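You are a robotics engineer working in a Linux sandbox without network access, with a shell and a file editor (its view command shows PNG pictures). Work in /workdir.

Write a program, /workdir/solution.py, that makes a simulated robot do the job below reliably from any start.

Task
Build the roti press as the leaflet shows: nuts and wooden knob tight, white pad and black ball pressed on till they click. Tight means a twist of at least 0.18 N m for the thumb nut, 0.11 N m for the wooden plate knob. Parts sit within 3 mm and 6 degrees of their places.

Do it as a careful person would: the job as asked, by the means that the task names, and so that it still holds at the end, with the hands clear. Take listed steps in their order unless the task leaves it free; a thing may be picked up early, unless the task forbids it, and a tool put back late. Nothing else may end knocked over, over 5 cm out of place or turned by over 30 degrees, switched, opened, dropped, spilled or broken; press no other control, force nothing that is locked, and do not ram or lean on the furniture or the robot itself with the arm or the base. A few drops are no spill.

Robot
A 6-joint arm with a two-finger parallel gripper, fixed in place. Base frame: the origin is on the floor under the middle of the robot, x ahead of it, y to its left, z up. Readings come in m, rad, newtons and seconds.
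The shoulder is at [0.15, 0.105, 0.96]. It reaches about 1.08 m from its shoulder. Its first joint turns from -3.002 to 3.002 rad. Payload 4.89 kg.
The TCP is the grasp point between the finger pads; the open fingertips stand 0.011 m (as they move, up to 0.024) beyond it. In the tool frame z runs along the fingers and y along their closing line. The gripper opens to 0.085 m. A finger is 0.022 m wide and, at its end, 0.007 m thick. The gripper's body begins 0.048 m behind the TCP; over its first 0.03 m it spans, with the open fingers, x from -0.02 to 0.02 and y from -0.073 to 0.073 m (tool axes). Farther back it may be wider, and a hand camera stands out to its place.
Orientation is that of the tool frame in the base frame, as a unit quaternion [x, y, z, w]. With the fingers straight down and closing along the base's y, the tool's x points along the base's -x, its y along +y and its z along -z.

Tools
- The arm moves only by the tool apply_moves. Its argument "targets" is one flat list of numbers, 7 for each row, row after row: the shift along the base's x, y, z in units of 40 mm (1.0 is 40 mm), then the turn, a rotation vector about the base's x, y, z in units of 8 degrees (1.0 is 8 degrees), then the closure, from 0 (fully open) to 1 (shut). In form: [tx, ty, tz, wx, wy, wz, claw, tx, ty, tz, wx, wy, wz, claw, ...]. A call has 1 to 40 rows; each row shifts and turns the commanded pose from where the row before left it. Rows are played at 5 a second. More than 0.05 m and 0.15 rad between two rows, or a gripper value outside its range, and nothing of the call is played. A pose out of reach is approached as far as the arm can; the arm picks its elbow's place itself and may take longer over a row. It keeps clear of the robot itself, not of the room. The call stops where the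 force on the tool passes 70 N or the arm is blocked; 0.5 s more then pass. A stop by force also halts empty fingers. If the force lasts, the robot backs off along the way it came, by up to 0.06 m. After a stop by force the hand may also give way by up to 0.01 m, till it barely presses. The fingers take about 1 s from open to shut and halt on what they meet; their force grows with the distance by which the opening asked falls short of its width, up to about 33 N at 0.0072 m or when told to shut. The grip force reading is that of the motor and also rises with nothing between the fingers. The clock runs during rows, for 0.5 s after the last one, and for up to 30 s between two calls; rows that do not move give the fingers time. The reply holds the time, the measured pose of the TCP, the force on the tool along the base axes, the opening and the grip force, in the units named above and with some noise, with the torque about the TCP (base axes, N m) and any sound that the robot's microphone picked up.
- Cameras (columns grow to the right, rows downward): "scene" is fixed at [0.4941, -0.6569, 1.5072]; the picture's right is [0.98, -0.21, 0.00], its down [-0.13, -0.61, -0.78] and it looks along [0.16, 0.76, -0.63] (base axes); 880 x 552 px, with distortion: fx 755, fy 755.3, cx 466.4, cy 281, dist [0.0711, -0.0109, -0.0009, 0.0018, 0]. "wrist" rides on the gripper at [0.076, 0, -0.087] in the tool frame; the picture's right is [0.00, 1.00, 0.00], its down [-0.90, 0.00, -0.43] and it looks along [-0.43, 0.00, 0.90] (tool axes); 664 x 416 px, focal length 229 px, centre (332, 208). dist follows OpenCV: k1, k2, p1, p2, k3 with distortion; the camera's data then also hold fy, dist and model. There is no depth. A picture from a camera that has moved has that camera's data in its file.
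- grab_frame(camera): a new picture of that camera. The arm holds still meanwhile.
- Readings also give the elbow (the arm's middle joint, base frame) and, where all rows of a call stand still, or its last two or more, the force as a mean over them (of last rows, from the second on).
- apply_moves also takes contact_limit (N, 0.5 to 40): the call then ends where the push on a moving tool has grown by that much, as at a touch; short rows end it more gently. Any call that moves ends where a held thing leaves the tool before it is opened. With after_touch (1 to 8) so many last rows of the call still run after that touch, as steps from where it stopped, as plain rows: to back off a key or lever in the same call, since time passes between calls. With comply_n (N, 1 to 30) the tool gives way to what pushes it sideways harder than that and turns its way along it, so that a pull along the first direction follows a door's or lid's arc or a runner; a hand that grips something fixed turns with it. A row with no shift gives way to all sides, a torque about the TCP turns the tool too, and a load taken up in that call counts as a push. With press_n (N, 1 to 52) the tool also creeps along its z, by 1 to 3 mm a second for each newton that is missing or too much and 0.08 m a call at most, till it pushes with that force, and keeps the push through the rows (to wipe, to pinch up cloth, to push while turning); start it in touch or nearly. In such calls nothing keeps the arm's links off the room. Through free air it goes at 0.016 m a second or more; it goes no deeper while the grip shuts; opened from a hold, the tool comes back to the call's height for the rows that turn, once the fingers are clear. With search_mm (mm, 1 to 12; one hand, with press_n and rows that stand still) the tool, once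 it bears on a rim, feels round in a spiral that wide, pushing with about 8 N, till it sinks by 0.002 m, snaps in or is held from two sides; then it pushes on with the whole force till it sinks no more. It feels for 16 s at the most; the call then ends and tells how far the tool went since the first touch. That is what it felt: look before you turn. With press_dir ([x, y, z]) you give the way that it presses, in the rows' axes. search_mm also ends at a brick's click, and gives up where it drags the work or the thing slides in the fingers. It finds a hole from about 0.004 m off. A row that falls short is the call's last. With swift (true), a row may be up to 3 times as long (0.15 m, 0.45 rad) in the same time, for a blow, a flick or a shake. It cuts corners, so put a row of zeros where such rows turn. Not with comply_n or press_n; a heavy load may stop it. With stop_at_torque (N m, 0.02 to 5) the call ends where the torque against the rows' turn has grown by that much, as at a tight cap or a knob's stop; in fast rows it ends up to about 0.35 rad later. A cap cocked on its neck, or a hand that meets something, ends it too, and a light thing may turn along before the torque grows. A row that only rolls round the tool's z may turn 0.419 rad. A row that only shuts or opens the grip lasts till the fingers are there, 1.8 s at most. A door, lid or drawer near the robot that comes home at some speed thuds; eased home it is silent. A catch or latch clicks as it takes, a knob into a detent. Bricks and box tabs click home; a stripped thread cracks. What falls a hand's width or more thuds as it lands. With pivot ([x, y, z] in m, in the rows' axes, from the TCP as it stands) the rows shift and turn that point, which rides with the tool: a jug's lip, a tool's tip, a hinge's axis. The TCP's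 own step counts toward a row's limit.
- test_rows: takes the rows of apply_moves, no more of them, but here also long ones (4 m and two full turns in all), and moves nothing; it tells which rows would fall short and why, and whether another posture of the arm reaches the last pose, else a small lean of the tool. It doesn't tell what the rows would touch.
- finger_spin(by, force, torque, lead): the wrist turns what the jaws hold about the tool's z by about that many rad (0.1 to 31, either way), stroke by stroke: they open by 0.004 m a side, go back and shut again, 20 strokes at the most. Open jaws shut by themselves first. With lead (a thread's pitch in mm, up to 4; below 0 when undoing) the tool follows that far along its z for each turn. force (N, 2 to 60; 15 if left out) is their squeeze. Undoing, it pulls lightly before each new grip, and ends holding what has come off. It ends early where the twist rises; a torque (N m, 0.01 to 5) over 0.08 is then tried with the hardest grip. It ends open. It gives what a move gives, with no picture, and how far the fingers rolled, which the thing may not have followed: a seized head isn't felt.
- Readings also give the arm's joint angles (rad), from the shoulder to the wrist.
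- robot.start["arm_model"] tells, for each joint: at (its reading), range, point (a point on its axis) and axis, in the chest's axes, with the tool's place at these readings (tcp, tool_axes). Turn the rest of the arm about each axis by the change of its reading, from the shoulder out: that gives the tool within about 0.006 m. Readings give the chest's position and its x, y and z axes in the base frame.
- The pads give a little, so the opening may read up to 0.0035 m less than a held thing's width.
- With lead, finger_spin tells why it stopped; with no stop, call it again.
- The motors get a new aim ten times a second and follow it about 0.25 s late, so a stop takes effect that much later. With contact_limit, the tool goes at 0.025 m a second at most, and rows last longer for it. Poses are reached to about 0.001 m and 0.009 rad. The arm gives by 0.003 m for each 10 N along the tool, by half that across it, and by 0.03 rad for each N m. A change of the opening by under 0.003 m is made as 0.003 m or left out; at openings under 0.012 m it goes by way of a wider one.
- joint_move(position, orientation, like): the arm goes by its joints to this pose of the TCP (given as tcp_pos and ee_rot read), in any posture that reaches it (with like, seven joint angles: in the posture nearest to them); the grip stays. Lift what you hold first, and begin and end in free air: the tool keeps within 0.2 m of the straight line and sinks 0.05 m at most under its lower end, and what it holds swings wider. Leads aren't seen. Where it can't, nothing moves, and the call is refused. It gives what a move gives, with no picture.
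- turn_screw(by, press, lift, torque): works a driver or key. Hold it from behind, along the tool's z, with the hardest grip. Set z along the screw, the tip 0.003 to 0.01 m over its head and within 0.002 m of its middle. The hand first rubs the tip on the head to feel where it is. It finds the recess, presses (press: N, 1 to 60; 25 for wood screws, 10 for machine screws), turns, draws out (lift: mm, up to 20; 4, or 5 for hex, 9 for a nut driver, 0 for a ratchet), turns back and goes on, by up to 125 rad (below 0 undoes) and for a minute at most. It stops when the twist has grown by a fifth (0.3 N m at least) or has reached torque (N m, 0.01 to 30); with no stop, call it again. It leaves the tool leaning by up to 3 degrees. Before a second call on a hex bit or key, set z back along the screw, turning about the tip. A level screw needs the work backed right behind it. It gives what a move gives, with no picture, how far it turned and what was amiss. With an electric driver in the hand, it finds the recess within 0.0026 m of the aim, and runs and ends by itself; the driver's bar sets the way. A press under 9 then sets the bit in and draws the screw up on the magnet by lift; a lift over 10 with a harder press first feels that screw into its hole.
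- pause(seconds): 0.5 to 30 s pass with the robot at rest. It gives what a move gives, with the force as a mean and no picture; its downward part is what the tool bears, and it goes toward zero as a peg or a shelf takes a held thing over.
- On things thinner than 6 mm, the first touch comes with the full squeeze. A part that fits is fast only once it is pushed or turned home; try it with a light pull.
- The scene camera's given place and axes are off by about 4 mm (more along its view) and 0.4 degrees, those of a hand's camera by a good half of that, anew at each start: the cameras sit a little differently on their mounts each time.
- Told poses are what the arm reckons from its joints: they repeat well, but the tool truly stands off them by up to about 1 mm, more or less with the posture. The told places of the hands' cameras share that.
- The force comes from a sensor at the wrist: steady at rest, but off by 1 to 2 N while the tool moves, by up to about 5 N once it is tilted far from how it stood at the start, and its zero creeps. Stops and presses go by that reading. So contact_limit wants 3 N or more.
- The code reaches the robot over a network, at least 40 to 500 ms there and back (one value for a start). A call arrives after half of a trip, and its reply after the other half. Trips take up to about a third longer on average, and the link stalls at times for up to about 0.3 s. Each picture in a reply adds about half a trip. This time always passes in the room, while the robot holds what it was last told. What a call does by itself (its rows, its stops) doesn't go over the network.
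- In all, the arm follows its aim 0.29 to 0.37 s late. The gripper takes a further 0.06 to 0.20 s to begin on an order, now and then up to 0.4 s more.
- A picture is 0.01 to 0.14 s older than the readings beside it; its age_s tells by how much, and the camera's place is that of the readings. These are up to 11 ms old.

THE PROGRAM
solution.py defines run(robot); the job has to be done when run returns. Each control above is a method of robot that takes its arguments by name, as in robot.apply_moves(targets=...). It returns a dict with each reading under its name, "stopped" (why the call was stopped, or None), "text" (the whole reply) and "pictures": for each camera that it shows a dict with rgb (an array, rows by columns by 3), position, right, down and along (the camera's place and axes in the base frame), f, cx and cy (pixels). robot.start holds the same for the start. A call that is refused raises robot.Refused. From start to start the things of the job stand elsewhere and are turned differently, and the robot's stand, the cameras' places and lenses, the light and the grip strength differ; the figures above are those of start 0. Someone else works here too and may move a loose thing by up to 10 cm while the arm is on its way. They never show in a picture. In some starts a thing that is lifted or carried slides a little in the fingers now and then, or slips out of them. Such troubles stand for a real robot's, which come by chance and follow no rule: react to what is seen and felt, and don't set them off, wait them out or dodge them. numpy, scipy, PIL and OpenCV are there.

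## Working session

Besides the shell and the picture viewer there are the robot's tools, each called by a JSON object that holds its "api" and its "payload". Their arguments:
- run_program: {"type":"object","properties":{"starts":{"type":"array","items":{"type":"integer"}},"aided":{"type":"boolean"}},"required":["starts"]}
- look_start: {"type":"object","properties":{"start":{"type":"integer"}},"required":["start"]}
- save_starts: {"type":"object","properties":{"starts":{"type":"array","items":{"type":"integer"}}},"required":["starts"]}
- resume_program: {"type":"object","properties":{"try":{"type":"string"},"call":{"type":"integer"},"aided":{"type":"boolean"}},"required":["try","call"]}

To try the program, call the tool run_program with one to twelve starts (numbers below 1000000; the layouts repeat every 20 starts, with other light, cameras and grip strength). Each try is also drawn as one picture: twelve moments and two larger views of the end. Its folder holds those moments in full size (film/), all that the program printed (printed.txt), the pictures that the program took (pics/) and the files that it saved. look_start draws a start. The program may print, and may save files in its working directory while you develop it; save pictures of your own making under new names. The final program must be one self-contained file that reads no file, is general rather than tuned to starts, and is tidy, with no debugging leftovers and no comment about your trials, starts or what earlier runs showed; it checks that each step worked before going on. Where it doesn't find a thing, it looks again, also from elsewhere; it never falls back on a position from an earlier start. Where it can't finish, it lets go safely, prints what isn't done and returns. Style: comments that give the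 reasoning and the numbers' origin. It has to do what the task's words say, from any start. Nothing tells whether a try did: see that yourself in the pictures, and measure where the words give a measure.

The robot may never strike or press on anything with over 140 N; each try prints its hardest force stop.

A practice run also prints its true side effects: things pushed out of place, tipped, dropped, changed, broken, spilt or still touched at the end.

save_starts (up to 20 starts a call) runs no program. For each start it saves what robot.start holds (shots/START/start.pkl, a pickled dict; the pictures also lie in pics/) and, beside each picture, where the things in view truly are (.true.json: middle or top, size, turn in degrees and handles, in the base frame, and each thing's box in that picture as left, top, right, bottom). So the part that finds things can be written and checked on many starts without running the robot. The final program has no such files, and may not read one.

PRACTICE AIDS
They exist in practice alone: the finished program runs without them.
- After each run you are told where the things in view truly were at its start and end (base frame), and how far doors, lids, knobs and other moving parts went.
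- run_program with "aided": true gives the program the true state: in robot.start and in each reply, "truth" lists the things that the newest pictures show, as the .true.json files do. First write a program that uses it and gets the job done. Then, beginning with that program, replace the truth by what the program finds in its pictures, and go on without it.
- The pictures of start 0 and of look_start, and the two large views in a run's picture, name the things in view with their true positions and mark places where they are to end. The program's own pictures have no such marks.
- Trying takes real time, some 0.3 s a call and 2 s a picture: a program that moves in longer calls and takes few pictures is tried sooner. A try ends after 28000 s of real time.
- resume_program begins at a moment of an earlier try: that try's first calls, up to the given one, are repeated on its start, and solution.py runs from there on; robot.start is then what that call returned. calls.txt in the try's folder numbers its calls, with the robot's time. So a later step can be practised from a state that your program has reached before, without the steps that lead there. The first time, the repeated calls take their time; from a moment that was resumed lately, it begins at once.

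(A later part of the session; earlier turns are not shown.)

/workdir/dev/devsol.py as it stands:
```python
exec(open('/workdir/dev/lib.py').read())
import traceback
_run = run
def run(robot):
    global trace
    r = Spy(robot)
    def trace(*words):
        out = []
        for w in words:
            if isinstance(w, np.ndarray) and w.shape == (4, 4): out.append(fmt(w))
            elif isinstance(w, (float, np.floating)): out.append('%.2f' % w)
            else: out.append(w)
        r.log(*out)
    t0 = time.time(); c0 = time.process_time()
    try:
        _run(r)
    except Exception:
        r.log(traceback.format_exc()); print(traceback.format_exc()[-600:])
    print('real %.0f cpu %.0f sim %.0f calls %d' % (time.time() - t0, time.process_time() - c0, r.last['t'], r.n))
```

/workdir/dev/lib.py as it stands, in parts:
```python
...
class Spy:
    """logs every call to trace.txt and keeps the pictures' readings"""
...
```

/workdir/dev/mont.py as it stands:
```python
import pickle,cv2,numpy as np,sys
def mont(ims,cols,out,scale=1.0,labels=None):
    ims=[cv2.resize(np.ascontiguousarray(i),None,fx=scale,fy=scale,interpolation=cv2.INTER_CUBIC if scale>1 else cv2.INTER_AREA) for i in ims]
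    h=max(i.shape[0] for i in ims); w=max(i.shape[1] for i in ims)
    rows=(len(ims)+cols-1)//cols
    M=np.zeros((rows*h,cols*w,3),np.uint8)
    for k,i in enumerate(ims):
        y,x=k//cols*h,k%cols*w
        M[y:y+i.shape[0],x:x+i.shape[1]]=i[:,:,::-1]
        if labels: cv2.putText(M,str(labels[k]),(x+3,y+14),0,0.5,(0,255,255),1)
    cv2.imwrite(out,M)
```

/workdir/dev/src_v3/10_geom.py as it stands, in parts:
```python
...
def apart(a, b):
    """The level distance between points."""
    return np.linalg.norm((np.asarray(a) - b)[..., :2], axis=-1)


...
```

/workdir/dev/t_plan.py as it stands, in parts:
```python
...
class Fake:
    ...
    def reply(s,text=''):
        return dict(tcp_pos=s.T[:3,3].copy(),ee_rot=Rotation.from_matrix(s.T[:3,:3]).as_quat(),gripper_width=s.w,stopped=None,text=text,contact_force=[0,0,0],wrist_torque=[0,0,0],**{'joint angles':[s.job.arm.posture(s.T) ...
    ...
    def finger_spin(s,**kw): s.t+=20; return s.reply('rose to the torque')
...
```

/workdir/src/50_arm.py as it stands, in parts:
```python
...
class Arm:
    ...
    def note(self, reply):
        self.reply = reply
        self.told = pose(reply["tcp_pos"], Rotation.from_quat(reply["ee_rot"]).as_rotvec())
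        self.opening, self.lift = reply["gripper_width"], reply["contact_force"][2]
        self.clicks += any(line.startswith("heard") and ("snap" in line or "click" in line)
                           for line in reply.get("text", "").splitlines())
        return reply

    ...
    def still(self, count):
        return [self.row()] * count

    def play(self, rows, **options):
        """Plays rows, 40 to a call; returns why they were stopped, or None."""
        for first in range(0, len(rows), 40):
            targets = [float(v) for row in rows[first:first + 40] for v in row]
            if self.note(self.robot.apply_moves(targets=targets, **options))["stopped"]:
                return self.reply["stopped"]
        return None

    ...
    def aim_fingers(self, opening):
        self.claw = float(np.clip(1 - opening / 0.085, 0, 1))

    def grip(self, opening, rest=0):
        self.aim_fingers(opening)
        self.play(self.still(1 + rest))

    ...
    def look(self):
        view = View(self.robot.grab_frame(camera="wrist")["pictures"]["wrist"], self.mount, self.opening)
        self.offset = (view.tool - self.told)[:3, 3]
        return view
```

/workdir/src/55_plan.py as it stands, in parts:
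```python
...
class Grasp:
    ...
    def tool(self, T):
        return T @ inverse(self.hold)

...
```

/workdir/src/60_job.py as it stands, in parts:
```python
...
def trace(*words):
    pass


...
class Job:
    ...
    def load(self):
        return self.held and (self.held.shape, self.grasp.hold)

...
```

```bash
cd /workdir && python3 - <<'EOF'
import pickle
a=pickle.load(open('/workdir/dev/fallen.pkl','rb'))[:49]
for k in '3472': a+=pickle.load(open(f'/tmp/f_{k}.pkl','rb'))
pickle.dump(a,open('/workdir/dev/fallen.pkl','wb')); print(len(a))
EOF
(timeout 560 python3 dev/t_right.py 0 41 49 51 53 55 57 59 61 63 3 0 > /tmp/r0.txt 2>&1 & timeout 560 python3 dev/t_right.py 0 50 52 54 56 58 60 62 64 65 66 46 > /tmp/r1.txt 2>&1; wait); sort -n /tmp/r0.txt /tmp/r1.txt | sed 's/\[0>0 lean -\?0>-\?0 w[0-9]* cov [0-9.]* rise 0.0\]/D/'
```

```text
67
0 thumb nut z44 r0.49  [178>90 lean -55>37 w26 cov 3.2 rise 0.4]  [90>0 lean 35>-55 w26 cov 5.3 rise 0.0]  D  ok 22s
3 cap z1 r0.63  [91>0 lean 35>-56 w52 cov 2.8 rise 2.0]  D  ok 3s
41 tall block z0 r0.78  TROUBLE the tall block cannot be grasped 3s
46 cap z4 r0.54  [178>90 lean 35>-57 w52 cov 2.0 rise 3.3]  [90>0 lean 35>-55 w52 cov 2.9 rise 2.0]  D  ok 11s
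49 thumb nut z4 r0.72  [179>90 lean -55>34 w26 cov 3.1 rise 0.0]  [90>0 lean -45>45 w26 cov 6.6 rise 0.8]  D  ok 18s
50 thumb nut z4 r0.75  [179>90 lean -50>41 w26 cov 3.5 rise 1.6]  [90>0 lean 35>-55 w26 cov 5.3 rise 0.0]  D  ok 21s
51 white pad z2 r0.72  [180>90 lean -50>40 w24 cov -2.6 rise 0.3]  [90>0 lean -45>45 w24 cov 5.8 rise 0.4]  D  ok 80s
52 thumb nut z-0 r0.58  [141>90 lean -20>31 w26 cov 3.4 rise 0.5]  [90>0 lean -45>45 w26 cov 6.6 rise 0.8]  D  ok 20s
53 thumb nut z31 r0.48  [179>90 lean -55>34 w26 cov 3.1 rise 0.0]  [90>0 lean 35>-55 w26 cov 5.3 rise 0.0]  D  ok 33s
54 white pad z1 r0.47  [179>90 lean 45>-45 w24 cov -2.8 rise 0.0]  [90>0 lean -50>40 w24 cov 5.5 rise 0.0]  D  ok 66s
55 white pad z1 r0.45  [180>90 lean 40>-50 w24 cov 0.8 rise 0.0]  [90>0 lean 35>-55 w24 cov 5.8 rise 0.0]  D  ok 37s
56 tall block z32 r0.54  [66>0 lean 10>-56 w52 cov 7.6 rise 0.0]  D  ok 5s
57 cap z1 r0.61  [24>0 lean 0>5 w52 cov 6.1 rise 0.0]  D  ok 5s
58 tall block z32 r0.56  [20>0 lean 0>20 w20 cov 9.0 rise 0.0]  D  ok 7s
59 white pad z2 r0.65  [180>90 lean -45>45 w24 cov 0.7 rise 3.5]  [90>0 lean 35>-55 w24 cov 4.2 rise 0.0]  D  ok 51s
60 white pad z2 r0.66  [180>90 lean 35>-55 w24 cov 0.8 rise 0.0]  [90>0 lean 35>-55 w24 cov 5.8 rise 0.0]  D  ok 41s
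61 thumb nut z-1 r0.70  [178>180 lean 0>-0 w26 cov 5.4 rise 0.0]  [180>90 lean -45>45 w26 cov 3.8 rise 2.7]  [90>0 lean 35>-55 w26 cov 5.3 rise 0.0]  D  ok 41s
62 low block z-0 r0.62  [53>0 lean 0>-53 w52 cov 4.8 rise 0.0]  D  ok 10s
63 thumb nut z-0 r0.65  [130>90 lean -15>25 w26 cov 3.3 rise 0.0]  [90>0 lean -45>45 w26 cov 6.6 rise 0.8]  D  ok 18s
64 thumb nut z4 r0.70  [179>90 lean -55>35 w26 cov 3.1 rise 0.1]  [90>0 lean -45>45 w26 cov 6.6 rise 0.8]  D  ok 16s
65 tall block z-0 r0.76  [107>90 lean -5>12 w52 cov 6.6 rise 0.7]  [90>0 lean 35>-55 w52 cov 4.9 rise 0.0]  D  ok 9s
66 tall block z-0 r0.71  [180>90 lean 35>-55 w52 cov -2.5 rise 0.0]  [90>0 lean 35>-55 w52 cov 4.9 rise 0.0]  D  ok 15s
```

```bash
cd /workdir && cat dev/measure.py; cat dev/anom.py; cp dev/devsol.py solution.py; echo "exec(open('/workdir/dev/measure.py').read())" >> solution.py; timeout 500 python3 dev/t_plan.py 3 5 9 14 17 2>&1 | grep "^start"
```

```text
_leave = Job.leave
def leave(self):
    if self.done == 17:
        arm = self.arm
        for seat, part in zip(self.steps, self.bench.fitted):
            if not seat.torque: continue
            at, _, width, _ = part.kind.grips[0]
            tools = [pointing(apply(part.T, at) + (finger_reach(width) - 0.005) * UP, f * DEG) for f in range(0, 360, 15)]
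            others = self.plan.others(part)
            tool = max(tools, key=lambda T: min(self.plan.shaft(T, 0.03, width + 0.008, others), 0.006) - abs(arm.posture(T)[1]) * MM)
            arm.aim_fingers(width + 0.008); self.go(raised(tool, 0.03)); arm.move(tool); arm.settle(tool); arm.grip(0, rest=2)
            def yaw():
                arm.look(); t = min(self.robot.truth, key=lambda t: np.linalg.norm(np.array(t['centre']) - part.middle)); return t['yaw'] if t['name'][:5] in ('thumb', 'woode') else None
            m0 = arm.reply['wrist_torque'][2]; y0 = yaw(); out = []
            for k in range(10):
                arm.play([arm.row(turn=UP * 1.5 * DEG)] + arm.still(1)); out.append(arm.reply['wrist_torque'][2] - m0)
            trace('UNDO', part.kind.name, np.array(out), 'true yaw', y0, yaw())
            arm.grip(width + 0.008); arm.move(raised(tool, 0.03))
    _leave(self)
Job.leave = leave
# prints only what is unusual in the traces
import sys,re,numpy as np
def vec(l,k=0): return np.array(re.findall(r'\[([^\]]*)\]',l)[k].replace('|','').replace('t','').split(),float)
for run in sys.argv[1:]:
    print(run); step=''; mins={}
    for l in open(run+'/trace.txt'):
        if l.startswith('#'):
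            m=re.search(r'(heard.*|stopped: (?!contact|torque).*)',l)
            if m and 'snap' not in m.group(1) and 'touch' not in m.group(1) and 'rose to the torque' not in m.group(1): print('   ',step,l.split()[0],m.group(1)[:100])
            continue
        w=l.split(); l=l.strip()
        if not w: continue
        if w[0]=='===': step=' '.join(w[2:]); continue
        bad=w[0] in('TROUBLE','search','stock','Traceback','File','lost','topple','UNDO') or 'again' in w or 'Error' in l
        try:
            if w[0] in('overhead','both'):
                q=float(re.search(r't[\d.]+\] ([\d.]+)',l).group(1)); bad=q<0.6
                if w[0]=='both': bad|=abs(float(w[w.index('floor')+1]))>1.8
            if w[:2]==['in','hand']: bad=(w[-1]=='True' and 'lever' not in step) or float(w[-3])<0.5
            if w[0]=='carrier': bad=float(w[-1])<0.65 or (np.abs(vec(l)[:2]).max()>2.2)
            if w[0]=='local': bad=float(w[-1])<0.55 or np.abs(vec(l)).max()>0.5
            if w[0]=='placed': bad=float(w[-1])<0.6 or np.abs(vec(l)).max()>2
            if w[0]=='rolled': bad=np.abs(vec(l)).max()>4
            if w[0]=='screwed': bad=float(w[1])>1 or np.abs(vec(l)[:2]).max()>1.5
            if w[0]=='pressed': bad=int(w[1])>24
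            if w[0]=='touch': z=vec(l)[2]; bad=z>7.3 or z<-2.5 or (z>3 and not any(k in step for k in('nut','knob','ball')))
            if w[0]=='stock': bad=not l.endswith('[]')
        except Exception as e: bad=True
        if bad: print('   ',step,'|',l[:150])
start 3 done 17 sim 1038 cpu 19
start 5 done 17 sim 1053 cpu 29
start 9 done 17 sim 990 cpu 6
start 14 done 17 sim 1049 cpu 48
start 17 done 17 sim 1022 cpu 16
```

{"api": "run_program", "payload": {"starts": [83,84,87,72,74,75], "aided": true}}

```text
start 83: the program ran to its end; ended at 1585 s after 594 calls; force stops 0; side effects: none; picture: runs/024_start83/film.png
truly, at the start (base frame, m): roti press base middle [0.643, 0.332, 0.792], turned -38.0 degrees; upper press plate middle [0.311, 0.561, 0.757], turned -145.0 degrees; press lever middle [0.41, 0.508, 0.757], turned 35.0 degrees; low bearing block middle [0.822, 0.175, 0.754], turned -48.0 degrees; bearing cap middle [0.588, 0.191, 0.746], turned 108.0 degrees; low bearing block middle [0.87, 0.112, 0.754], turned 166.0 degrees; bearing cap middle [0.789, 0.033, 0.75], turned -44.0 degrees; tall bearing block middle [0.866, 0.219, 0.768], turned -44.0 degrees; bearing cap middle [0.742, 0.124, 0.75], turned -46.0 degrees; tall bearing block middle [0.966, 0.237, 0.764], turned 165.0 degrees; bearing cap middle [0.833, 0.076, 0.75], turned -48.0 degrees; thumb nut middle [0.844, -0.023, 0.751], turned 135.0 degrees; thumb nut middle [0.888, 0.021, 0.751], turned 135.0 degrees; thumb nut middle [0.974, 0.08, 0.751], turned -118.0 degrees; thumb nut middle [0.995, 0.124, 0.751], turned 143.0 degrees; pressure pad middle [0.69, 0.044, 0.754], turned 135.0 degrees
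truly, at the end (base frame, m): roti press base middle [0.644, 0.332, 0.792], turned -38.0 degrees; upper press plate middle [0.627, 0.345, 0.797], turned -38.0 degrees; press lever middle [0.638, 0.338, 0.826], turned -38.0 degrees; low bearing block middle [0.588, 0.439, 0.782], turned -38.0 degrees; bearing cap middle [0.588, 0.44, 0.799], turned 142.0 degrees; low bearing block middle [0.527, 0.36, 0.782], turned 142.0 degrees; bearing cap middle [0.527, 0.36, 0.799], turned -38.0 degrees; tall bearing block middle [0.761, 0.303, 0.796], turned -38.0 degrees; bearing cap middle [0.699, 0.224, 0.827], turned -38.0 degrees; tall bearing block middle [0.699, 0.224, 0.796], turned 142.0 degrees; bearing cap middle [0.762, 0.303, 0.827], turned -38.0 degrees; thumb nut middle [0.576, 0.449, 0.813], turned 12.0 degrees; thumb nut middle [0.514, 0.371, 0.813], turned 11.0 degrees; thumb nut middle [0.773, 0.293, 0.841], turned -122.0 degrees; thumb nut middle [0.711, 0.214, 0.841], turned 86.0 degrees; pressure pad middle [0.644, 0.331, 0.802], turned 67.0 degrees
real 2871 cpu 72 sim 1584 calls 594

start 84: the program ran to its end; ended at 1652 s after 636 calls; force stops 0; side effects: none; picture: runs/024_start84/film.png
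truly, at the start (base frame, m): roti press base middle [0.482, 0.326, 0.792], turned -44.0 degrees; upper press plate middle [0.17, 0.511, 0.757], turned -131.0 degrees; press lever middle [0.278, 0.484, 0.757], turned 49.0 degrees; low bearing block middle [0.675, 0.18, 0.754], turned -52.0 degrees; bearing cap middle [0.505, 0.138, 0.746], turned 132.0 degrees; low bearing block middle [0.726, 0.121, 0.754], turned -50.0 degrees; bearing cap middle [0.633, 0.039, 0.75], turned -48.0 degrees; tall bearing block middle [0.872, 0.256, 0.764], turned 35.0 degrees; bearing cap middle [0.615, 0.145, 0.75], turned -60.0 degrees; tall bearing block middle [0.743, 0.177, 0.768], turned -81.0 degrees; bearing cap middle [0.679, 0.08, 0.75], turned -52.0 degrees; thumb nut middle [0.684, -0.019, 0.751], turned 131.0 degrees; thumb nut middle [0.731, 0.021, 0.751], turned 131.0 degrees; thumb nut middle [0.777, 0.062, 0.751], turned 131.0 degrees; thumb nut middle [0.832, 0.083, 0.751], turned -151.0 degrees; pressure pad middle [0.535, 0.057, 0.754], turned 131.0 degrees
truly, at the end (base frame, m): roti press base middle [0.481, 0.325, 0.792], turned -44.0 degrees; upper press plate middle [0.466, 0.34, 0.797], turned -44.0 degrees; press lever middle [0.475, 0.332, 0.826], turned -44.0 degrees; low bearing block middle [0.437, 0.438, 0.782], turned -44.0 degrees; bearing cap middle [0.596, 0.285, 0.827], turned 136.0 degrees; low bearing block middle [0.367, 0.365, 0.782], turned -44.0 degrees; bearing cap middle [0.438, 0.438, 0.799], turned -44.0 degrees; tall bearing block middle [0.524, 0.213, 0.796], turned 135.0 degrees; bearing cap middle [0.526, 0.213, 0.827], turned -45.0 degrees; tall bearing block middle [0.595, 0.285, 0.796], turned -44.0 degrees; bearing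 cap middle [0.368, 0.366, 0.799], turned -44.0 degrees; thumb nut middle [0.426, 0.449, 0.813], turned 76.0 degrees; thumb nut middle [0.356, 0.377, 0.813], turned 89.0 degrees; thumb nut middle [0.607, 0.274, 0.841], turned 71.0 degrees; thumb nut middle [0.537, 0.202, 0.841], turned -165.0 degrees; pressure pad middle [0.481, 0.325, 0.802], turned 75.0 degrees
trying again: the tall block slipped out of the fingers
real 2832 cpu 125 sim 1651 calls 636

start 87: the program ran to its end; ended at 1509 s after 574 calls; force stops 0; side effects: none; picture: runs/024_start87/film.png
truly, at the start (base frame, m): roti press base middle [0.518, 0.128, 0.792], turned -148.0 degrees; upper press plate middle [0.247, 0.296, 0.757], turned -133.0 degrees; press lever middle [0.354, 0.265, 0.757], turned 47.0 degrees; low bearing block middle [0.751, -0.037, 0.754], turned -48.0 degrees; bearing cap middle [0.663, -0.124, 0.75], turned -42.0 degrees; low bearing block middle [0.806, -0.092, 0.754], turned -46.0 degrees; bearing cap middle [0.718, -0.18, 0.75], turned -44.0 degrees; tall bearing block middle [0.742, 0.077, 0.764], turned 59.0 degrees; bearing cap middle [0.683, -0.061, 0.75], turned -146.0 degrees; tall bearing block middle [0.894, 0.065, 0.764], turned 118.0 degrees; bearing cap middle [0.762, -0.136, 0.75], turned -48.0 degrees; thumb nut middle [0.774, -0.235, 0.751], turned 135.0 degrees; thumb nut middle [0.817, -0.191, 0.751], turned 135.0 degrees; thumb nut middle [0.941, -0.029, 0.747], turned 31.0 degrees; thumb nut middle [0.92, -0.138, 0.751], turned -107.0 degrees; pressure pad middle [0.619, -0.168, 0.754], turned 135.0 degrees
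truly, at the end (base frame, m): roti press base middle [0.518, 0.128, 0.792], turned -148.0 degrees; upper press plate middle [0.536, 0.14, 0.797], turned -148.0 degrees; press lever middle [0.526, 0.132, 0.826], turned -148.0 degrees; low bearing block middle [0.638, 0.143, 0.782], turned 32.0 degrees; bearing cap middle [0.638, 0.143, 0.799], turned -148.0 degrees; low bearing block middle [0.584, 0.229, 0.782], turned 33.0 degrees; bearing cap middle [0.585, 0.229, 0.799], turned -148.0 degrees; tall bearing block middle [0.451, 0.028, 0.796], turned 31.0 degrees; bearing cap middle [0.398, 0.113, 0.827], turned -148.0 degrees; tall bearing block middle [0.398, 0.113, 0.796], turned 32.0 degrees; bearing cap middle [0.451, 0.029, 0.827], turned -149.0 degrees; thumb nut middle [0.651, 0.152, 0.813], turned 161.0 degrees; thumb nut middle [0.599, 0.237, 0.813], turned 151.0 degrees; thumb nut middle [0.437, 0.02, 0.841], turned 11.0 degrees; thumb nut middle [0.384, 0.105, 0.841], turned -94.0 degrees; pressure pad middle [0.517, 0.129, 0.802], turned 137.0 degrees
real 2702 cpu 66 sim 1508 calls 574

start 72: the program ran to its end; ended at 1353 s after 574 calls; force stops 0; side effects: none; picture: runs/024_start72/film.png
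truly, at the start (base frame, m): roti press base middle [0.514, 0.193, 0.792], turned 35.0 degrees; upper press plate middle [0.223, 0.382, 0.757], turned -131.0 degrees; press lever middle [0.332, 0.355, 0.757], turned 49.0 degrees; low bearing block middle [1.039, 0.092, 0.75], turned -17.0 degrees; bearing cap middle [0.658, -0.047, 0.75], turned -41.0 degrees; low bearing block middle [0.8, -0.012, 0.754], turned -45.0 degrees; bearing cap middle [0.714, -0.101, 0.75], turned -43.0 degrees; tall bearing block middle [0.954, 0.064, 0.764], turned 96.0 degrees; bearing cap middle [0.701, -0.002, 0.75], turned -45.0 degrees; tall bearing block middle [0.785, 0.114, 0.768], turned -67.0 degrees; bearing cap middle [0.757, -0.057, 0.75], turned -47.0 degrees; thumb nut middle [0.77, -0.155, 0.751], turned 136.0 degrees; thumb nut middle [0.813, -0.111, 0.751], turned 136.0 degrees; thumb nut middle [0.856, -0.066, 0.751], turned 136.0 degrees; thumb nut middle [0.745, 0.051, 0.751], turned 44.0 degrees; pressure pad middle [0.615, -0.091, 0.754], turned 136.0 degrees
truly, at the end (base frame, m): roti press base middle [0.514, 0.193, 0.792], turned 35.0 degrees; upper press plate middle [0.496, 0.18, 0.797], turned 35.0 degrees; press lever middle [0.507, 0.188, 0.826], turned 35.0 degrees; low bearing block middle [0.454, 0.089, 0.782], turned 36.0 degrees; bearing cap middle [0.395, 0.171, 0.799], turned -145.0 degrees; low bearing block middle [0.395, 0.17, 0.782], turned 36.0 degrees; bearing cap middle [0.575, 0.297, 0.827], turned -145.0 degrees; tall bearing block middle [0.633, 0.214, 0.796], turned -145.0 degrees; bearing cap middle [0.453, 0.089, 0.799], turned -146.0 degrees; tall bearing block middle [0.575, 0.297, 0.796], turned 35.0 degrees; bearing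 cap middle [0.633, 0.214, 0.827], turned -145.0 degrees; thumb nut middle [0.44, 0.08, 0.813], turned -170.0 degrees; thumb nut middle [0.589, 0.306, 0.841], turned 102.0 degrees; thumb nut middle [0.646, 0.224, 0.841], turned 131.0 degrees; thumb nut middle [0.382, 0.162, 0.813], turned 57.0 degrees; pressure pad middle [0.514, 0.193, 0.802], turned 141.0 degrees
trying again: the thumb nut has been moved
real 2437 cpu 58 sim 1353 calls 574

start 74: the program ran to its end; ended at 1328 s after 588 calls; force stops 0; side effects: none; picture: runs/024_start74/film.png
truly, at the start (base frame, m): roti press base middle [0.537, 0.308, 0.792], turned -43.0 degrees; upper press plate middle [0.208, 0.519, 0.757], turned -147.0 degrees; press lever middle [0.305, 0.463, 0.757], turned 33.0 degrees; low bearing block middle [0.716, 0.14, 0.754], turned -48.0 degrees; bearing cap middle [0.479, 0.136, 0.746], turned -166.0 degrees; low bearing block middle [0.771, 0.085, 0.754], turned -46.0 degrees; bearing cap middle [0.683, -0.003, 0.75], turned -44.0 degrees; tall bearing block middle [0.934, 0.263, 0.764], turned -96.0 degrees; bearing cap middle [0.648, 0.122, 0.75], turned 39.0 degrees; tall bearing block middle [0.775, 0.154, 0.768], turned -129.0 degrees; bearing cap middle [0.727, 0.041, 0.75], turned -48.0 degrees; thumb nut middle [0.738, -0.058, 0.751], turned 135.0 degrees; thumb nut middle [0.782, -0.014, 0.751], turned 135.0 degrees; thumb nut middle [0.856, 0.009, 0.751], turned 171.0 degrees; thumb nut middle [0.985, 0.127, 0.747], turned -110.0 degrees; pressure pad middle [0.584, 0.008, 0.754], turned 135.0 degrees
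truly, at the end (base frame, m): roti press base middle [0.537, 0.308, 0.792], turned -43.0 degrees; upper press plate middle [0.52, 0.322, 0.797], turned -43.0 degrees; press lever middle [0.53, 0.314, 0.826], turned -43.0 degrees; low bearing block middle [0.49, 0.42, 0.782], turned -42.0 degrees; bearing cap middle [0.49, 0.42, 0.799], turned -43.0 degrees; low bearing block middle [0.422, 0.346, 0.782], turned -43.0 degrees; bearing cap middle [0.422, 0.346, 0.799], turned -43.0 degrees; tall bearing block middle [0.583, 0.196, 0.796], turned 137.0 degrees; bearing cap middle [0.583, 0.197, 0.827], turned 137.0 degrees; tall bearing block middle [0.651, 0.27, 0.796], turned 137.0 degrees; bearing cap middle [0.652, 0.27, 0.827], turned -43.0 degrees; thumb nut middle [0.479, 0.43, 0.813], turned 94.0 degrees; thumb nut middle [0.41, 0.357, 0.813], turned 115.0 degrees; thumb nut middle [0.663, 0.259, 0.841], turned 135.0 degrees; thumb nut middle [0.595, 0.185, 0.841], turned -146.0 degrees; pressure pad middle [0.536, 0.308, 0.802], turned 63.0 degrees
real 2326 cpu 104 sim 1328 calls 588

start 75: the program ran to its end; ended at 1418 s after 584 calls; force stops 0; side effects: none; picture: runs/024_start75/film.png
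truly, at the start (base frame, m): roti press base middle [0.601, 0.1, 0.792], turned -154.0 degrees; upper press plate middle [0.308, 0.326, 0.757], turned -129.0 degrees; press lever middle [0.417, 0.303, 0.757], turned 51.0 degrees; low bearing block middle [0.786, -0.001, 0.754], turned -48.0 degrees; bearing cap middle [0.699, -0.089, 0.75], turned -42.0 degrees; low bearing block middle [0.833, -0.04, 0.754], turned 57.0 degrees; bearing cap middle [0.754, -0.144, 0.75], turned -44.0 degrees; tall bearing block middle [0.995, 0.081, 0.764], turned -43.0 degrees; bearing cap middle [0.742, -0.045, 0.75], turned -46.0 degrees; tall bearing block middle [0.885, -0.013, 0.768], turned -42.0 degrees; bearing cap middle [0.798, -0.1, 0.75], turned -48.0 degrees; thumb nut middle [0.809, -0.199, 0.751], turned 135.0 degrees; thumb nut middle [0.853, -0.156, 0.751], turned 135.0 degrees; thumb nut middle [1.061, 0.017, 0.747], turned 159.0 degrees; thumb nut middle [0.907, -0.127, 0.751], turned -95.0 degrees; pressure pad middle [0.655, -0.133, 0.754], turned 135.0 degrees
truly, at the end (base frame, m): roti press base middle [0.601, 0.1, 0.792], turned -154.0 degrees; upper press plate middle [0.621, 0.109, 0.797], turned -154.0 degrees; press lever middle [0.609, 0.103, 0.826], turned -154.0 degrees; low bearing block middle [0.722, 0.103, 0.782], turned 26.0 degrees; bearing cap middle [0.722, 0.103, 0.799], turned -154.0 degrees; low bearing block middle [0.678, 0.193, 0.782], turned 25.0 degrees; bearing cap middle [0.524, 0.007, 0.827], turned -154.0 degrees; tall bearing block middle [0.48, 0.098, 0.796], turned 26.0 degrees; bearing cap middle [0.678, 0.193, 0.799], turned -155.0 degrees; tall bearing block middle [0.524, 0.007, 0.796], turned 25.0 degrees;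 bearing cap middle [0.48, 0.097, 0.827], turned -154.0 degrees; thumb nut middle [0.736, 0.11, 0.813], turned 176.0 degrees; thumb nut middle [0.692, 0.2, 0.813], turned 131.0 degrees; thumb nut middle [0.466, 0.091, 0.841], turned 147.0 degrees; thumb nut middle [0.509, 0.001, 0.841], turned -64.0 degrees; pressure pad middle [0.602, 0.1, 0.802], turned 131.0 degrees
real 2549 cpu 83 sim 1418 calls 584
```

```bash
cd /workdir; python3 dev/anom.py runs/024_start* | cut -c1-170; grep -A22 "TROUBLE" runs/024_start84/trace.txt | grep -v '^#' | cut -c1-140
```

```text
runs/024_start72
    5 thumb nut | carrier [-0.4 0.8 0.0 | -0.1 t0.0] 0.64
    6 thumb nut | both [769.1 -155.8 743.5 | 0.0 t0.0] 0.28 over floor -0.56 cost 0.01
    6 thumb nut | TROUBLE the thumb nut has been moved
    15 thumb nut | touch [-0.43  0.2   7.59]
    15 thumb nut | search [ 0.58 -0.11  6.9 ]
    16 black ball | UNDO thumb nut [-0.04 -0.07 -0.03 -0.07 -0.12 -0.06 -0.14 -0.21 -0.1  -0.08] true yaw 53.00 57.00
    16 black ball | UNDO thumb nut [-0.23 -0.26 -0.18 -0.22 -0.12 -0.13 -0.17 -0.14 -0.12 -0.05] true yaw -173.00 -170.00
    16 black ball | UNDO wooden knob [-0.12 -0.11 -0.16 -0.21 -0.16 -0.18 -0.22 -0.14 -0.14 -0.18] true yaw None None
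    16 black ball | UNDO thumb nut [-0.19 -0.21 -0.05 -0.11 -0.13 -0.02 -0.07 -0.06 -0.03 -0.08] true yaw 88.00 101.00
    16 black ball | UNDO thumb nut [-0.07 -0.06 -0.1  -0.16 -0.17 -0.13 -0.21 -0.21 -0.26 -0.21] true yaw 127.00 131.00
runs/024_start74
    1 low block | touch [ 0.4  -0.2  43.61]
    1 low block | search [ 0.24  0.26 -0.2 ]
    4 cap | in hand [ 2.26  0.   -2.57] 0.78 slid True
    6 thumb nut | carrier [0.1 0.6 0.0 | 0.6 t0.0] 0.60
    6 thumb nut | local [-0.46  0.54  0.  ] 0.71
    12 cap | touch [ 0.16  0.12 22.81]
    12 cap | search [ 0.29  0.2  -0.11]
    16 black ball | touch [ 0.83 -0.58  8.76]
    16 black ball | search [ 1.21 -0.21  0.92]
    16 black ball | UNDO thumb nut [-0.14 -0.17 -0.13 -0.1  -0.06 -0.02 -0.08 -0.05 -0.05  0.04] true yaw 92.00 93.00
    16 black ball | UNDO thumb nut [-0.14 -0.12 -0.1  -0.06  0.   -0.05 -0.06  0.02 -0.05  0.04] true yaw 100.00 115.00
    16 black ball | UNDO wooden knob [-0.19 -0.17 -0.19 -0.16 -0.18 -0.2  -0.18 -0.15 -0.15 -0.14] true yaw None None
    16 black ball | UNDO thumb nut [-0.13 -0.13 -0.07 -0.06 -0.05 -0.03  0.01 -0.04 -0.08 -0.13] true yaw 134.00 135.00
    16 black ball | UNDO thumb nut [-0.14 -0.11 -0.05 -0.05 -0.08 -0.07  0.01 -0.03  0.    0.06] true yaw -147.00 -146.00
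runs/024_start75
    6 thumb nut | touch [ 0.13 -0.15  8.24]
    6 thumb nut | search [0.2  0.01 7.47]
    15 thumb nut | touch [ 0.29  0.16 10.28]
    15 thumb nut | search [-0.05  0.07  6.74]
    16 black ball | UNDO thumb nut [-0.26 -0.25 -0.24 -0.26 -0.14 -0.12 -0.21 -0.16 -0.16 -0.09] true yaw 162.00 175.00
    16 black ball | UNDO thumb nut [-0.17 -0.22 -0.18 -0.15 -0.1  -0.08 -0.07 -0.1  -0.09 -0.04] true yaw 117.00 131.00
    16 black ball | UNDO wooden knob [-0.2  -0.01 -0.2  -0.17 -0.15 -0.13 -0.21 -0.2  -0.15 -0.14] true yaw None None
    16 black ball | UNDO thumb nut [-0.18 -0.17 -0.06  0.02  0.03 -0.05 -0.03  0.02 -0.03  0.02] true yaw -68.00 -64.00
    16 black ball | UNDO thumb nut [-0.25 -0.32 -0.3  -0.3  -0.33 -0.34 -0.38 -0.22 -0.21 -0.21] true yaw 137.00 146.00
runs/024_start83
    5 thumb nut | touch [-0.46 -0.34  8.09]
    5 thumb nut | search [0.3  0.15 7.42]
    6 thumb nut | touch [-0.33  0.45  7.56]
    6 thumb nut | search [-0.51  0.26  8.84]
    13 cap | in hand [ 2.76  0.   -3.  ] 0.68 slid True
    16 black ball | local [ 0.8  -0.61  0.  ] 0.81
    16 black ball | UNDO thumb nut [-0.31 -0.3  -0.31 -0.32 -0.21 -0.12 -0.24 -0.13 -0.08 -0.17] true yaw 7.00 12.00
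    16 black ball | UNDO thumb nut [-0.31 -0.31 -0.21 -0.24 -0.36 -0.33 -0.27 -0.27 -0.16 -0.14] true yaw 6.00 11.00
    16 black ball | UNDO wooden knob [-0.17 -0.18 -0.14 -0.2  -0.17 -0.16 -0.17 -0.16 -0.15 -0.13] true yaw None None
    16 black ball | UNDO thumb nut [-0.27 -0.29 -0.25 -0.18 -0.23 -0.17 -0.27 -0.21 -0.25 -0.22] true yaw -128.00 -122.00
    16 black ball | UNDO thumb nut [-0.34 -0.17 -0.15 -0.18 -0.27 -0.26 -0.24 -0.12 -0.16 -0.14] true yaw 73.00 86.00
runs/024_start84
    1 low block | in hand [-0.73  0.    2.06] 0.79 slid True
    2 upper plate | in hand [-0.23  0.   -0.92] 0.65 slid True
    2 upper plate | touch [ 0.07  0.26 -2.54]
    5 thumb nut | touch [ 0.29 -0.42  9.55]
    5 thumb nut | search [ 0.14 -0.45  9.15]
    5 thumb nut | search [-2.36  1.15  4.31]
    5 thumb nut | screwed -0.00 [-1.75  0.87  2.71]
    6 thumb nut | carrier [-1.9 0.2 0.0 | 0.4 t0.0] 0.63
    10 tall block #288 heard: thud stopped in row 5: the held thing left the tool; the commanded pose is now the measured o
    10 tall block | TROUBLE the tall block slipped out of the fingers
    10 tall block | both [882.3 242.0 749.8 | 40.2 t89.1] 0.91 over floor 9.68 cost 30.84
    10 tall block | both [873.9 267.9 749.7 | -48.5 t89.3] 0.92 over floor 9.58 cost 3.58
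    11 lever | touch [0.69 0.27 5.24]
    14 thumb nut | touch [ 0.36 -0.3   9.25]
    14 thumb nut | search [-0.63 -0.2   5.44]
    16 black ball | local [ 0.71 -0.66  0.  ] 0.89
    16 black ball | touch [ 0.18 -0.12  9.59]
    16 black ball | search [0.89 0.01 1.52]
    16 black ball | UNDO thumb nut [-0.03 -0.06 -0.03 -0.06 -0.02 -0.03  0.07  0.01 -0.07 -0.1 ] true yaw 74.00 76.00
    16 black ball | UNDO thumb nut [-0.22 -0.2  -0.24 -0.15 -0.17 -0.08 -0.24 -0.24 -0.2  -0.37] true yaw 87.00 89.00
    16 black ball | UNDO wooden knob [-0.21 -0.22 -0.24 -0.25 -0.23 -0.22 -0.19 -0.19 -0.19 -0.18] true yaw None None
    16 black ball | UNDO thumb nut [-0.26 -0.26 -0.09 -0.23 -0.15 -0.07 -0.15 -0.03 -0.07 -0.06] true yaw 57.00 70.00
    16 black ball | UNDO thumb nut [-0.12  0.   -0.01 -0.04 -0.03  0.05  0.04 -0.09 -0.07 -0.12] true yaw -167.00 -165.00
runs/024_start87
    6 thumb nut | touch [-0.42 -0.11  7.8 ]
    6 thumb nut | search [0.02 0.06 8.27]
    10 tall block | in hand [-0.06  0.    7.32] 0.98 slid True
    10 tall block | touch [-0.17 -0.25  5.29]
    10 tall block | in hand [0.67 0.   4.14] 0.81 slid True
    12 cap | in hand [-0.18  0.    2.63] 0.68 slid True
    14 thumb nut | in hand [ 0.9  0.  -3.2] 0.89 slid True
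    16 black ball | UNDO thumb nut [-0.25 -0.36 -0.22 -0.21 -0.25 -0.2  -0.24 -0.21 -0.24 -0.18] true yaw 156.00 161.00
    16 black ball | UNDO thumb nut [-0.14 -0.05 -0.07 -0.09 -0.02  0.01  0.04  0.   -0.01 -0.11] true yaw 149.00 151.00
    16 black ball | UNDO wooden knob [-0.2  -0.2  -0.19 -0.2  -0.21 -0.17 -0.17 -0.15 -0.15 -0.14] true yaw None None
    16 black ball | UNDO thumb nut [-0.23 -0.27 -0.11 -0.22 -0.22 -0.06  0.   -0.1   0.02 -0.12] true yaw -2.00 11.00
    16 black ball | UNDO thumb nut [-0.41 -0.2  -0.28 -0.37 -0.19 -0.37 -0.24 -0.29 -0.17 -0.3 ] true yaw -109.00 -95.00
    TROUBLE the tall block slipped out of the fingers
    === step 10 tall block
    stock black ball:0.80 cap:0.79 missing []
    inspected tall block [882.2 242.0 749.4 | 40.1 t89.1] 0.87
    overhead tall block [882.2 242.0 749.4 | 40.2 t89.1] 0.96 [0.01 0.05 0.  ]
    both [882.3 242.0 749.8 | 40.2 t89.1] 0.91 over floor 9.68 cost 30.84
```

```bash
cd /workdir && for s in 74 84; do echo $s; grep "finger" runs/024_start$s/trace.txt | sed 's/\[[^]]*\] F \[[^]]*\]//' | cut -c1-260; done | head -40; grep -B14 "UNDO" runs/024_start74/trace.txt | sed -n 16,32p | cut -c1-200
```

```text
74
#152 finger {'by': 9.0, 'torque': 0.252, 'lead': 1.0} t338  M [ 0.02 -0.08  0.01] w38.4/0 fingers rolled: 9.006 strokes: 4
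#153 finger {'by': 9.0, 'torque': 0.252, 'lead': 1.0} t360  M [ 0.02 -0.04  0.02] w38.4/0 fingers rolled: 0.332 strokes: 2 stopped: the twist at the wrist rose to the torque asked for
#154 finger {'by': 0.5, 'torque': 0.36, 'lead': 1.0} t366  M [ 0.07 -0.04  0.  ] w38.4/0 fingers rolled: 0.506 strokes: 1
#155 finger {'by': 0.5, 'torque': 0.36, 'lead': 1.0} t373  M [-0.02 -0.05  0.01] w38.4/0 fingers rolled: 0.506 strokes: 1
#197 finger {'by': 9.0, 'torque': 0.252, 'lead': 1.0} t495  M [ 0.  -0.1  0. ] w38.4/0 fingers rolled: 3.526 strokes: 4 stopped: the twist at the wrist rose to the torque asked for
#198 finger {'by': 0.5, 'torque': 0.36, 'lead': 1.0} t501  M [ 0.   -0.08 -0.01] w38.4/0 fingers rolled: 0.506 strokes: 1
#199 finger {'by': 0.5, 'torque': 0.36, 'lead': 1.0} t508  M [0.07 0.   0.01] w38.4/0 fingers rolled: 0.506 strokes: 1
#243 finger {'by': 9.0, 'torque': 0.154, 'lead': 1.0} t622  M [-0.05 -0.09  0.  ] w41.9/0 fingers rolled: 3.526 strokes: 4 stopped: the twist at the wrist rose to the torque asked for
#244 finger {'by': 0.5, 'torque': 0.22, 'lead': 1.0} t635  M [-0.06 -0.1  -0.02] w41.3/0 fingers rolled: 0.017 strokes: 2 stopped: the twist at the wrist rose to the torque asked for
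#245 finger {'by': 0.5, 'torque': 0.22, 'lead': 1.0} t647  M [-0.04 -0.12 -0.02] w41.3/0 fingers rolled: 0.017 strokes: 2 stopped: the twist at the wrist rose to the torque asked for
#414 finger {'by': 9.0, 'torque': 0.252, 'lead': 1.0} t1010  M [ 0.   -0.12  0.  ] w38.4/0 fingers rolled: 4.346 strokes: 4 stopped: the twist at the wrist rose to the torque asked for
#415 finger {'by': 0.5, 'torque': 0.36, 'lead': 1.0} t1017  M [ 0.02 -0.1   0.  ] w38.4/0 fingers rolled: 0.506 strokes: 1
#416 finger {'by': 0.5, 'torque': 0.36, 'lead': 1.0} t1023  M [ 0.03 -0.11 -0.01] w38.4/0 fingers rolled: 0.506 strokes: 1
#471 finger {'by': 9.0, 'torque': 0.252, 'lead': 1.0} t1165  M [ 0.01 -0.15 -0.01] w38.4/0 fingers rolled: 3.892 strokes: 4 stopped: the twist at the wrist rose to the torque asked for
#472 finger {'by': 0.5, 'torque': 0.36, 'lead': 1.0} t1171  M [-0.04 -0.08 -0.01] w38.4/0 fingers rolled: 0.506 strokes: 1
#473 finger {'by': 0.5, 'torque': 0.36, 'lead': 1.0} t1179  M [-0.04 -0.08  0.  ] w38.4/0 fingers rolled: 0.506 strokes: 1
84
#151 finger {'by': 9.0, 'torque': 0.252, 'lead': 1.0} t384  M [ 0.06 -0.06  0.  ] w39.2/0 fingers rolled: 3.595 strokes: 4 stopped: the twist at the wrist rose to the torque asked for
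#152 finger {'by': 0.5, 'torque': 0.36, 'lead': 1.0} t398  M [ 0.03 -0.06  0.01] w38.4/0 fingers rolled: 0.0 strokes: 2 stopped: the twist at the wrist rose to the torque asked for
#153 finger {'by': 0.5, 'torque': 0.36, 'lead': 1.0} t410  M [ 0.01 -0.06  0.01] w38.4/0 fingers rolled: 0.0 strokes: 2 stopped: the twist at the wrist rose to the torque asked for
#195 finger {'by': 9.0, 'torque': 0.252, 'lead': 1.0} t543  M [ 0.   -0.01  0.01] w38.4/0 fingers rolled: 3.508 strokes: 4 stopped: the twist at the wrist rose to the torque asked for
#196 finger {'by': 0.5, 'torque': 0.36, 'lead': 1.0} t556  M [-0.02  0.01  0.01] w38.4/0 fingers rolled: 0.0 strokes: 2 stopped: the twist at the wrist rose to the torque asked for
#197 finger {'by': 0.5, 'torque': 0.36, 'lead': 1.0} t563  M [-0.05  0.02 -0.01] w38.4/0 fingers rolled: 0.506 strokes: 1
#239 finger {'by': 9.0, 'torque': 0.154, 'lead': 1.0} t684  M [ 0.04 -0.07  0.01] w41.6/0 fingers rolled: 2.635 strokes: 3 stopped: the twist at the wrist rose to the torque asked for
#240 finger {'by': 0.5, 'torque': 0.22, 'lead': 1.0} t697  M [-0.04 -0.1   0.  ] w41.2/0 fingers rolled: 0.0 strokes: 2 stopped: the twist at the wrist rose to the torque asked for
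#241 finger {'by': 0.5, 'torque': 0.22, 'lead': 1.0} t710  M [-0.03 -0.04  0.  ] w41.2/0 fingers rolled: 0.087 strokes: 2 stopped: the twist at the wrist rose to the torque asked for
    TROUBLE the tall block slipped out of the fingers
#472 finger {'by': 9.0, 'torque': 0.252, 'lead': 1.0} t1279  M [-0.03 -0.12  0.04] w38.4/0 fingers rolled: 3.508 strokes: 4 stopped: the twist at the wrist rose to the torque asked for
#473 finger {'by': 0.5, 'torque': 0.36, 'lead': 1.0} t1292  M [-0.02 -0.08  0.04] w38.4/0 fingers rolled: 0.0 strokes: 2 stopped: the twist at the wrist rose to the torque asked for
#474 finger {'by': 0.5, 'torque': 0.36, 'lead': 1.0} t1305  M [ 0.   -0.09  0.04] w38.4/0 fingers rolled: 0.0 strokes: 2 stopped: the twist at the wrist rose to the torque asked for
#522 finger {'by': 9.0, 'torque': 0.252, 'lead': 1.0} t1445  M [-0.03 -0.1   0.05] w38.4/0 fingers rolled: 3.508 strokes: 4 stopped: the twist at the wrist rose to the torque asked for
#523 finger {'by': 0.5, 'torque': 0.36, 'lead': 1.0} t1458  M [-0.08 -0.03  0.04] w38.4/0 fingers rolled: 0.0 strokes: 2 stopped: the twist at the wrist rose to the torque asked for
#524 finger {'by': 0.5, 'torque': 0.36, 'lead': 1.0} t1470  M [-0.07 -0.08  0.03] w38.4/0 fingers rolled: 0.0 strokes: 2 stopped: the twist at the wrist rose to the torque asked for
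--
#517 apply_ {'d': '4:[ -0.03   0.12 -30.01]/[-0.08 -0.14 -0.02]/c0.60'} t1245 [410.5 357.7 835.3] F [-0.5   0.36  0.09] M [-0.01 -0.12  0.01] w34.4/0
#518 apply_ {'d': '3:[0. 0. 0.]/[0. 0. 0.]/c1.00'} t1247 [410.7 357.4 835.5] F [ 0.07 -0.97  0.6 ] M [ 0.03 -0.01 -0.07] w25.6/28
#519 grab_frame {'camera': 'wrist'}
#520 apply_ {'d': '2:[0. 0. 0.]/[0.  0.  1.5]/c1.00'} t1248 [410.7 357.4 835.5] F [-0.2 -0.5  0.5] M [ 0.   -0.09 -0.21] w25.6/28
#521 apply_ {'d': '2:[0. 0. 0.]/[0.  0.  1.5]/c1.00'} t1249 [410.7 357.4 835.5] F [-0.5 -0.3 -0.1] M [-0.06 -0.1  -0.19] w25.6/28
#522 apply_ {'d': '2:[0. 0. 0.]/[0.  0.  1.5]/c1.00'} t1250 [410.7 357.4 835.5] F [ 0.1 -0.4  0.2] M [ 0.01  0.02 -0.17] w25.6/28
#523 apply_ {'d': '2:[0. 0. 0.]/[0.  0.  1.5]/c1.00'} t1251 [410.7 357.4 835.5] F [-0.5 -0.4  0.5] M [ 0.11 -0.02 -0.13] w25.6/28
#524 apply_ {'d': '2:[0. 0. 0.]/[0.  0.  1.5]/c1.00'} t1252 [410.7 357.4 835.5] F [-0.4  0.5  0. ] M [-0.1  -0.16 -0.07] w25.6/28
#525 apply_ {'d': '2:[0. 0. 0.]/[0.  0.  1.5]/c1.00'} t1253 [410.7 357.4 835.5] F [-0.5  0.7  0.4] M [ 0.05 -0.03 -0.12] w25.6/28
#526 apply_ {'d': '2:[0. 0. 0.]/[0.  0.  1.5]/c1.00'} t1254 [410.7 357.4 835.5] F [-0.7  0.4 -0.1] M [ 0.06  0.   -0.13] w25.6/28
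#527 apply_ {'d': '2:[0. 0. 0.]/[0.  0.  1.5]/c1.00'} t1256 [410.7 357.4 835.5] F [-0.3  0.5  0.4] M [-0.1  -0.13 -0.05] w25.6/28
#528 apply_ {'d': '2:[0. 0. 0.]/[0.  0.  1.5]/c1.00'} t1257 [410.7 357.4 835.5] F [-0.9 -0.3  0.1] M [ 0.1  -0.07 -0.12] w25.6/28
#529 apply_ {'d': '2:[0. 0. 0.]/[0.  0.  1.5]/c1.00'} t1258 [410.7 357.4 835.5] F [-0.5  0.2  0.3] M [-0.04 -0.17 -0.03] w25.6/28
#530 grab_frame {'camera': 'wrist'}
    UNDO thumb nut [-0.14 -0.12 -0.1  -0.06  0.   -0.05 -0.06  0.02 -0.05  0.04] true yaw 100.00 115.00
--
```

```bash
cd /workdir && ls runs | tail -32 | tr '\n' ' '; ls dev/exp*; python3 - <<'EOF'
import json
m=json.load(open('/workdir/runs/024_start74/meta.json')); k=sorted(m,key=int)[-2]
print([t for t in m[k]['truth'] if 'nut' in t['name']][:1])
EOF
```

```text
017_start38 017_start39 017_start43 017_start46 017_start47 017_start50 017_start51 017_start54 017_start55 018_start60 018_start63 018_start65 018_start67 018_start70 018_start71 019_start63 020_start63 021_start63 022_start13 022_start2 022_start21 022_start9 023_start12 023_start3 023_start4 023_start7 024_start72 024_start74 024_start75 024_start83 024_start84 024_start87 dev/exp1.py
dev/exp_drop.py
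dev/exp_jam.py
dev/exp_right.py
dev/exp_survey.py
dev/exp_torque.py
[{'name': 'thumb nut', 'centre': [0.479, 0.43, 0.813], 'size': [0.026, 0.026, 0.015], 'yaw': 94.0, 'tilt': 0, 'foot_top_z': [0.806, 0.821]}]
```

```bash
cd /workdir && cat > dev/undo.py <<'EOF'
import sys,re,numpy as np
np.set_printoptions(precision=2,suppress=True,linewidth=200)
for run in sys.argv[1:]:
    L=open(run+'/trace.txt').read().split('\n'); spins=[]; cur=[]
    for l in L:
        m=re.search(r'finger \{.*rolled: ([\d.]+) strokes: (\d+)( stopped)?',l)
        if m: cur.append('%.2f%s'%(float(m[1]),'!' if m[3] else ''))
        if l.strip().startswith('screwed'): spins.append(cur); cur=[]
    k=0
    for i,l in enumerate(L):
        if 'UNDO' in l:
            M=[float(re.search(r' M \[(.*?)\]',x)[1].split()[2]) for x in L[i-14:i] if ' M [' in x]
            g=re.search(r'w[\d.]+/(\d+)',L[i-2])[1]; y=l.split()[-2:]
            d='%3.0f'%((float(y[1])-float(y[0]))%360) if y[0]!='None' else '  ?'
            print(run[-2:],l.split()[2][:4],'grip',g,'turned',d,np.round(100*(M[0]-np.array(M[1:]))).astype(int),*spins[k]); k+=1
EOF
python3 dev/undo.py runs/024_start*; cat dev/exp_torque.py | head -50
```

```text
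72 nut grip 28 turned   4 [ 0  4  7  3  7 12  6 14 21 10  8] 3.53! 0.51 0.51
72 nut grip 28 turned   3 [-2 21 24 16 20 10 11 15 12 10  3] 3.53! 0.51 0.51
72 knob grip 28 turned   ? [-1 11 10 15 20 15 17 21 13 13 17] 2.65! 0.02! 0.02!
72 nut grip 28 turned  13 [ 7 26 28 12 18 20  9 14 13 10 15] 4.55! 0.51 0.51
72 nut grip 28 turned   4 [ 1  8  7 11 17 18 14 22 22 27 22] 3.93! 0.51 0.51
74 nut grip 28 turned   1 [ 2 16 19 15 12  8  4 10  7  7 -2] 9.01 0.33! 0.51 0.51
74 nut grip 28 turned  15 [ 8 22 20 18 14  8 13 14  6 13  4] 3.53! 0.51 0.51
74 knob grip 28 turned   ? [-1 18 16 18 15 17 19 17 14 14 13] 3.53! 0.02! 0.02!
74 nut grip 28 turned   1 [ 1 14 14  8  7  6  4  0  5  9 14] 4.35! 0.51 0.51
74 nut grip 28 turned   1 [ 3 17 14  8  8 11 10  2  6  3 -3] 3.89! 0.51 0.51
75 nut grip 32 turned  13 [ 3 29 28 27 29 17 15 24 19 19 12] 3.51! 0.51 0.14!
75 nut grip 33 turned  14 [ 7 24 29 25 22 17 15 14 17 16 11] 3.98! 0.02! 0.00!
75 knob grip 33 turned   ? [ 0 20  1 20 17 15 13 21 20 15 14] 3.51! 0.14! 0.02!
75 nut grip 33 turned   4 [13 31 30 19 11 10 18 16 11 16 11] 3.51! 0.51 0.02!
75 nut grip 33 turned   9 [-11  14  21  19  19  22  23  27  11  10  10] 4.33! 0.00! 0.51
83 nut grip 38 turned   5 [ 1 32 31 32 33 22 13 25 14  9 18] 4.36! 0.00! 0.00!
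83 nut grip 38 turned   5 [-4 27 27 17 20 32 29 23 23 12 10] 4.71! 0.00! 0.00!
83 knob grip 38 turned   ? [ 3 20 21 17 23 20 19 20 19 18 16] 2.57! 0.19! 0.07!
83 nut grip 38 turned   6 [ 1 28 30 26 19 24 18 28 22 26 23] 3.51! 0.00! 0.00!
83 nut grip 38 turned  13 [ 1 35 18 16 19 28 27 25 13 17 15] 3.58! 0.10! 0.00!
84 nut grip 35 turned   2 [10 13 16 13 16 12 13  3  9 17 20] 3.60! 0.00! 0.00!
84 nut grip 35 turned   2 [-10  12  10  14   5   7  -2  14  14  10  27] 3.51! 0.00! 0.51
84 knob grip 35 turned   ? [-3 18 19 21 22 20 19 16 16 16 15] 2.63! 0.00! 0.09!
84 nut grip 34 turned  13 [11 37 37 20 34 26 18 26 14 18 17] 3.51! 0.00! 0.00!
84 nut grip 34 turned   2 [ 7 19  7  8 11 10  2  3 16 14 19] 3.51! 0.00! 0.00!
87 nut grip 40 turned   5 [-3 22 33 19 18 22 17 21 18 21 15] 3.51! 0.00! 0.00!
87 nut grip 41 turned   2 [ 9 23 14 16 18 11  8  5  9 10 20] 3.89! 0.00! 0.00!
87 knob grip 41 turned   ? [-1 19 19 18 19 20 16 16 14 14 13] 2.74! 0.00! 0.02!
87 nut grip 41 turned  13 [11 34 38 22 33 33 17 11 21  9 23] 3.53! 0.00! 0.09!
87 nut grip 41 turned  14 [-5 36 15 23 32 14 32 19 24 12 25] 3.51! 0.51 0.00!
exec(open('/workdir/dev/lib.py').read())
def run(robot):
    r=Spy(robot); arm=Arm(r); arm.look(); arm.aim_fingers(0.034)
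    here=arm.tool[:3,3].copy()
    def yaw():
        arm.look(); t=min((t for t in r.truth if 'nut' in t['name'] or 'knob' in t['name']),key=lambda t:apart(np.array(t['centre']),here)); return t['name'],t['yaw'],t['centre']
    print(yaw(), r.truth[-1])
    for by,tq in ((9,0.25),(1,0.25),(1,0.25),(1,0.3),(1,0.35),(1,0.35),(1,0.45),(1,0.45),(1,0.6),(1,0.9),(1,1.5)):
        t=arm.reply['t']; rep=arm.note(r.finger_spin(by=by,torque=tq,lead=1.0))
        print(by,tq,'%.0fs'%(rep['t']-t),yaw(),[l for l in rep['text'].split('\n') if l.startswith(('fingers','strokes','stopped','heard'))])
    print(rep['text'])
```

```bash
cd /workdir && sed -n 150,154p runs/024_start74/calls.txt | cut -c1-120; cat > dev/exp_torque.py <<'EOF'
exec(open('/workdir/dev/lib.py').read())
def run(robot):
    r=Spy(robot); arm=Arm(r); arm.look(); arm.aim_fingers(0.034)
    here=arm.tool[:3,3].copy()
    def yaw():
        arm.look(); t=min((t for t in r.truth if 'nut' in t['name'] or 'knob' in t['name']),key=lambda t:apart(np.array(t['centre']),here)); return t['yaw'],[t['centre'][:2] for t in r.truth if 'base' in t['name']]
    print(yaw())
    for by,tq,f in ((6,0.05,8),(1,0.05,8),(1,0.12,15),(2,0.25,15),(.5,0.36,15),(.5,0.36,15),(.5,0.36,60),(.5,0.36,60),(1,0.36,60),(1,0.45,60),(1,0.6,60)):
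        t=arm.reply['t']; rep=arm.note(r.finger_spin(by=by,torque=tq,lead=1.0,force=f))
        print(by,tq,f,'%.0fs'%(rep['t']-t),yaw(),[l[:30] for l in rep['text'].split('\n') if l.startswith(('fingers','strokes','stopped','heard'))])
    print(r.pause(seconds=1)['text'])
    arm.grip(0,rest=3)
    for k in range(12):
        arm.play([arm.row(turn=UP*5*DEG)]+arm.still(3)); m=[arm.reply['wrist_torque'][2]]
        for _ in range(3): arm.play(arm.still(2)); m.append(arm.reply['wrist_torque'][2])
        print(np.array(m),yaw()[0])
EOF
cp dev/exp_torque.py solution.py
```

```text
150 304.8 s apply_moves
151 307.0 s apply_moves
152 338.1 s finger_spin
153 360.0 s finger_spin
154 366.4 s finger_spin
```

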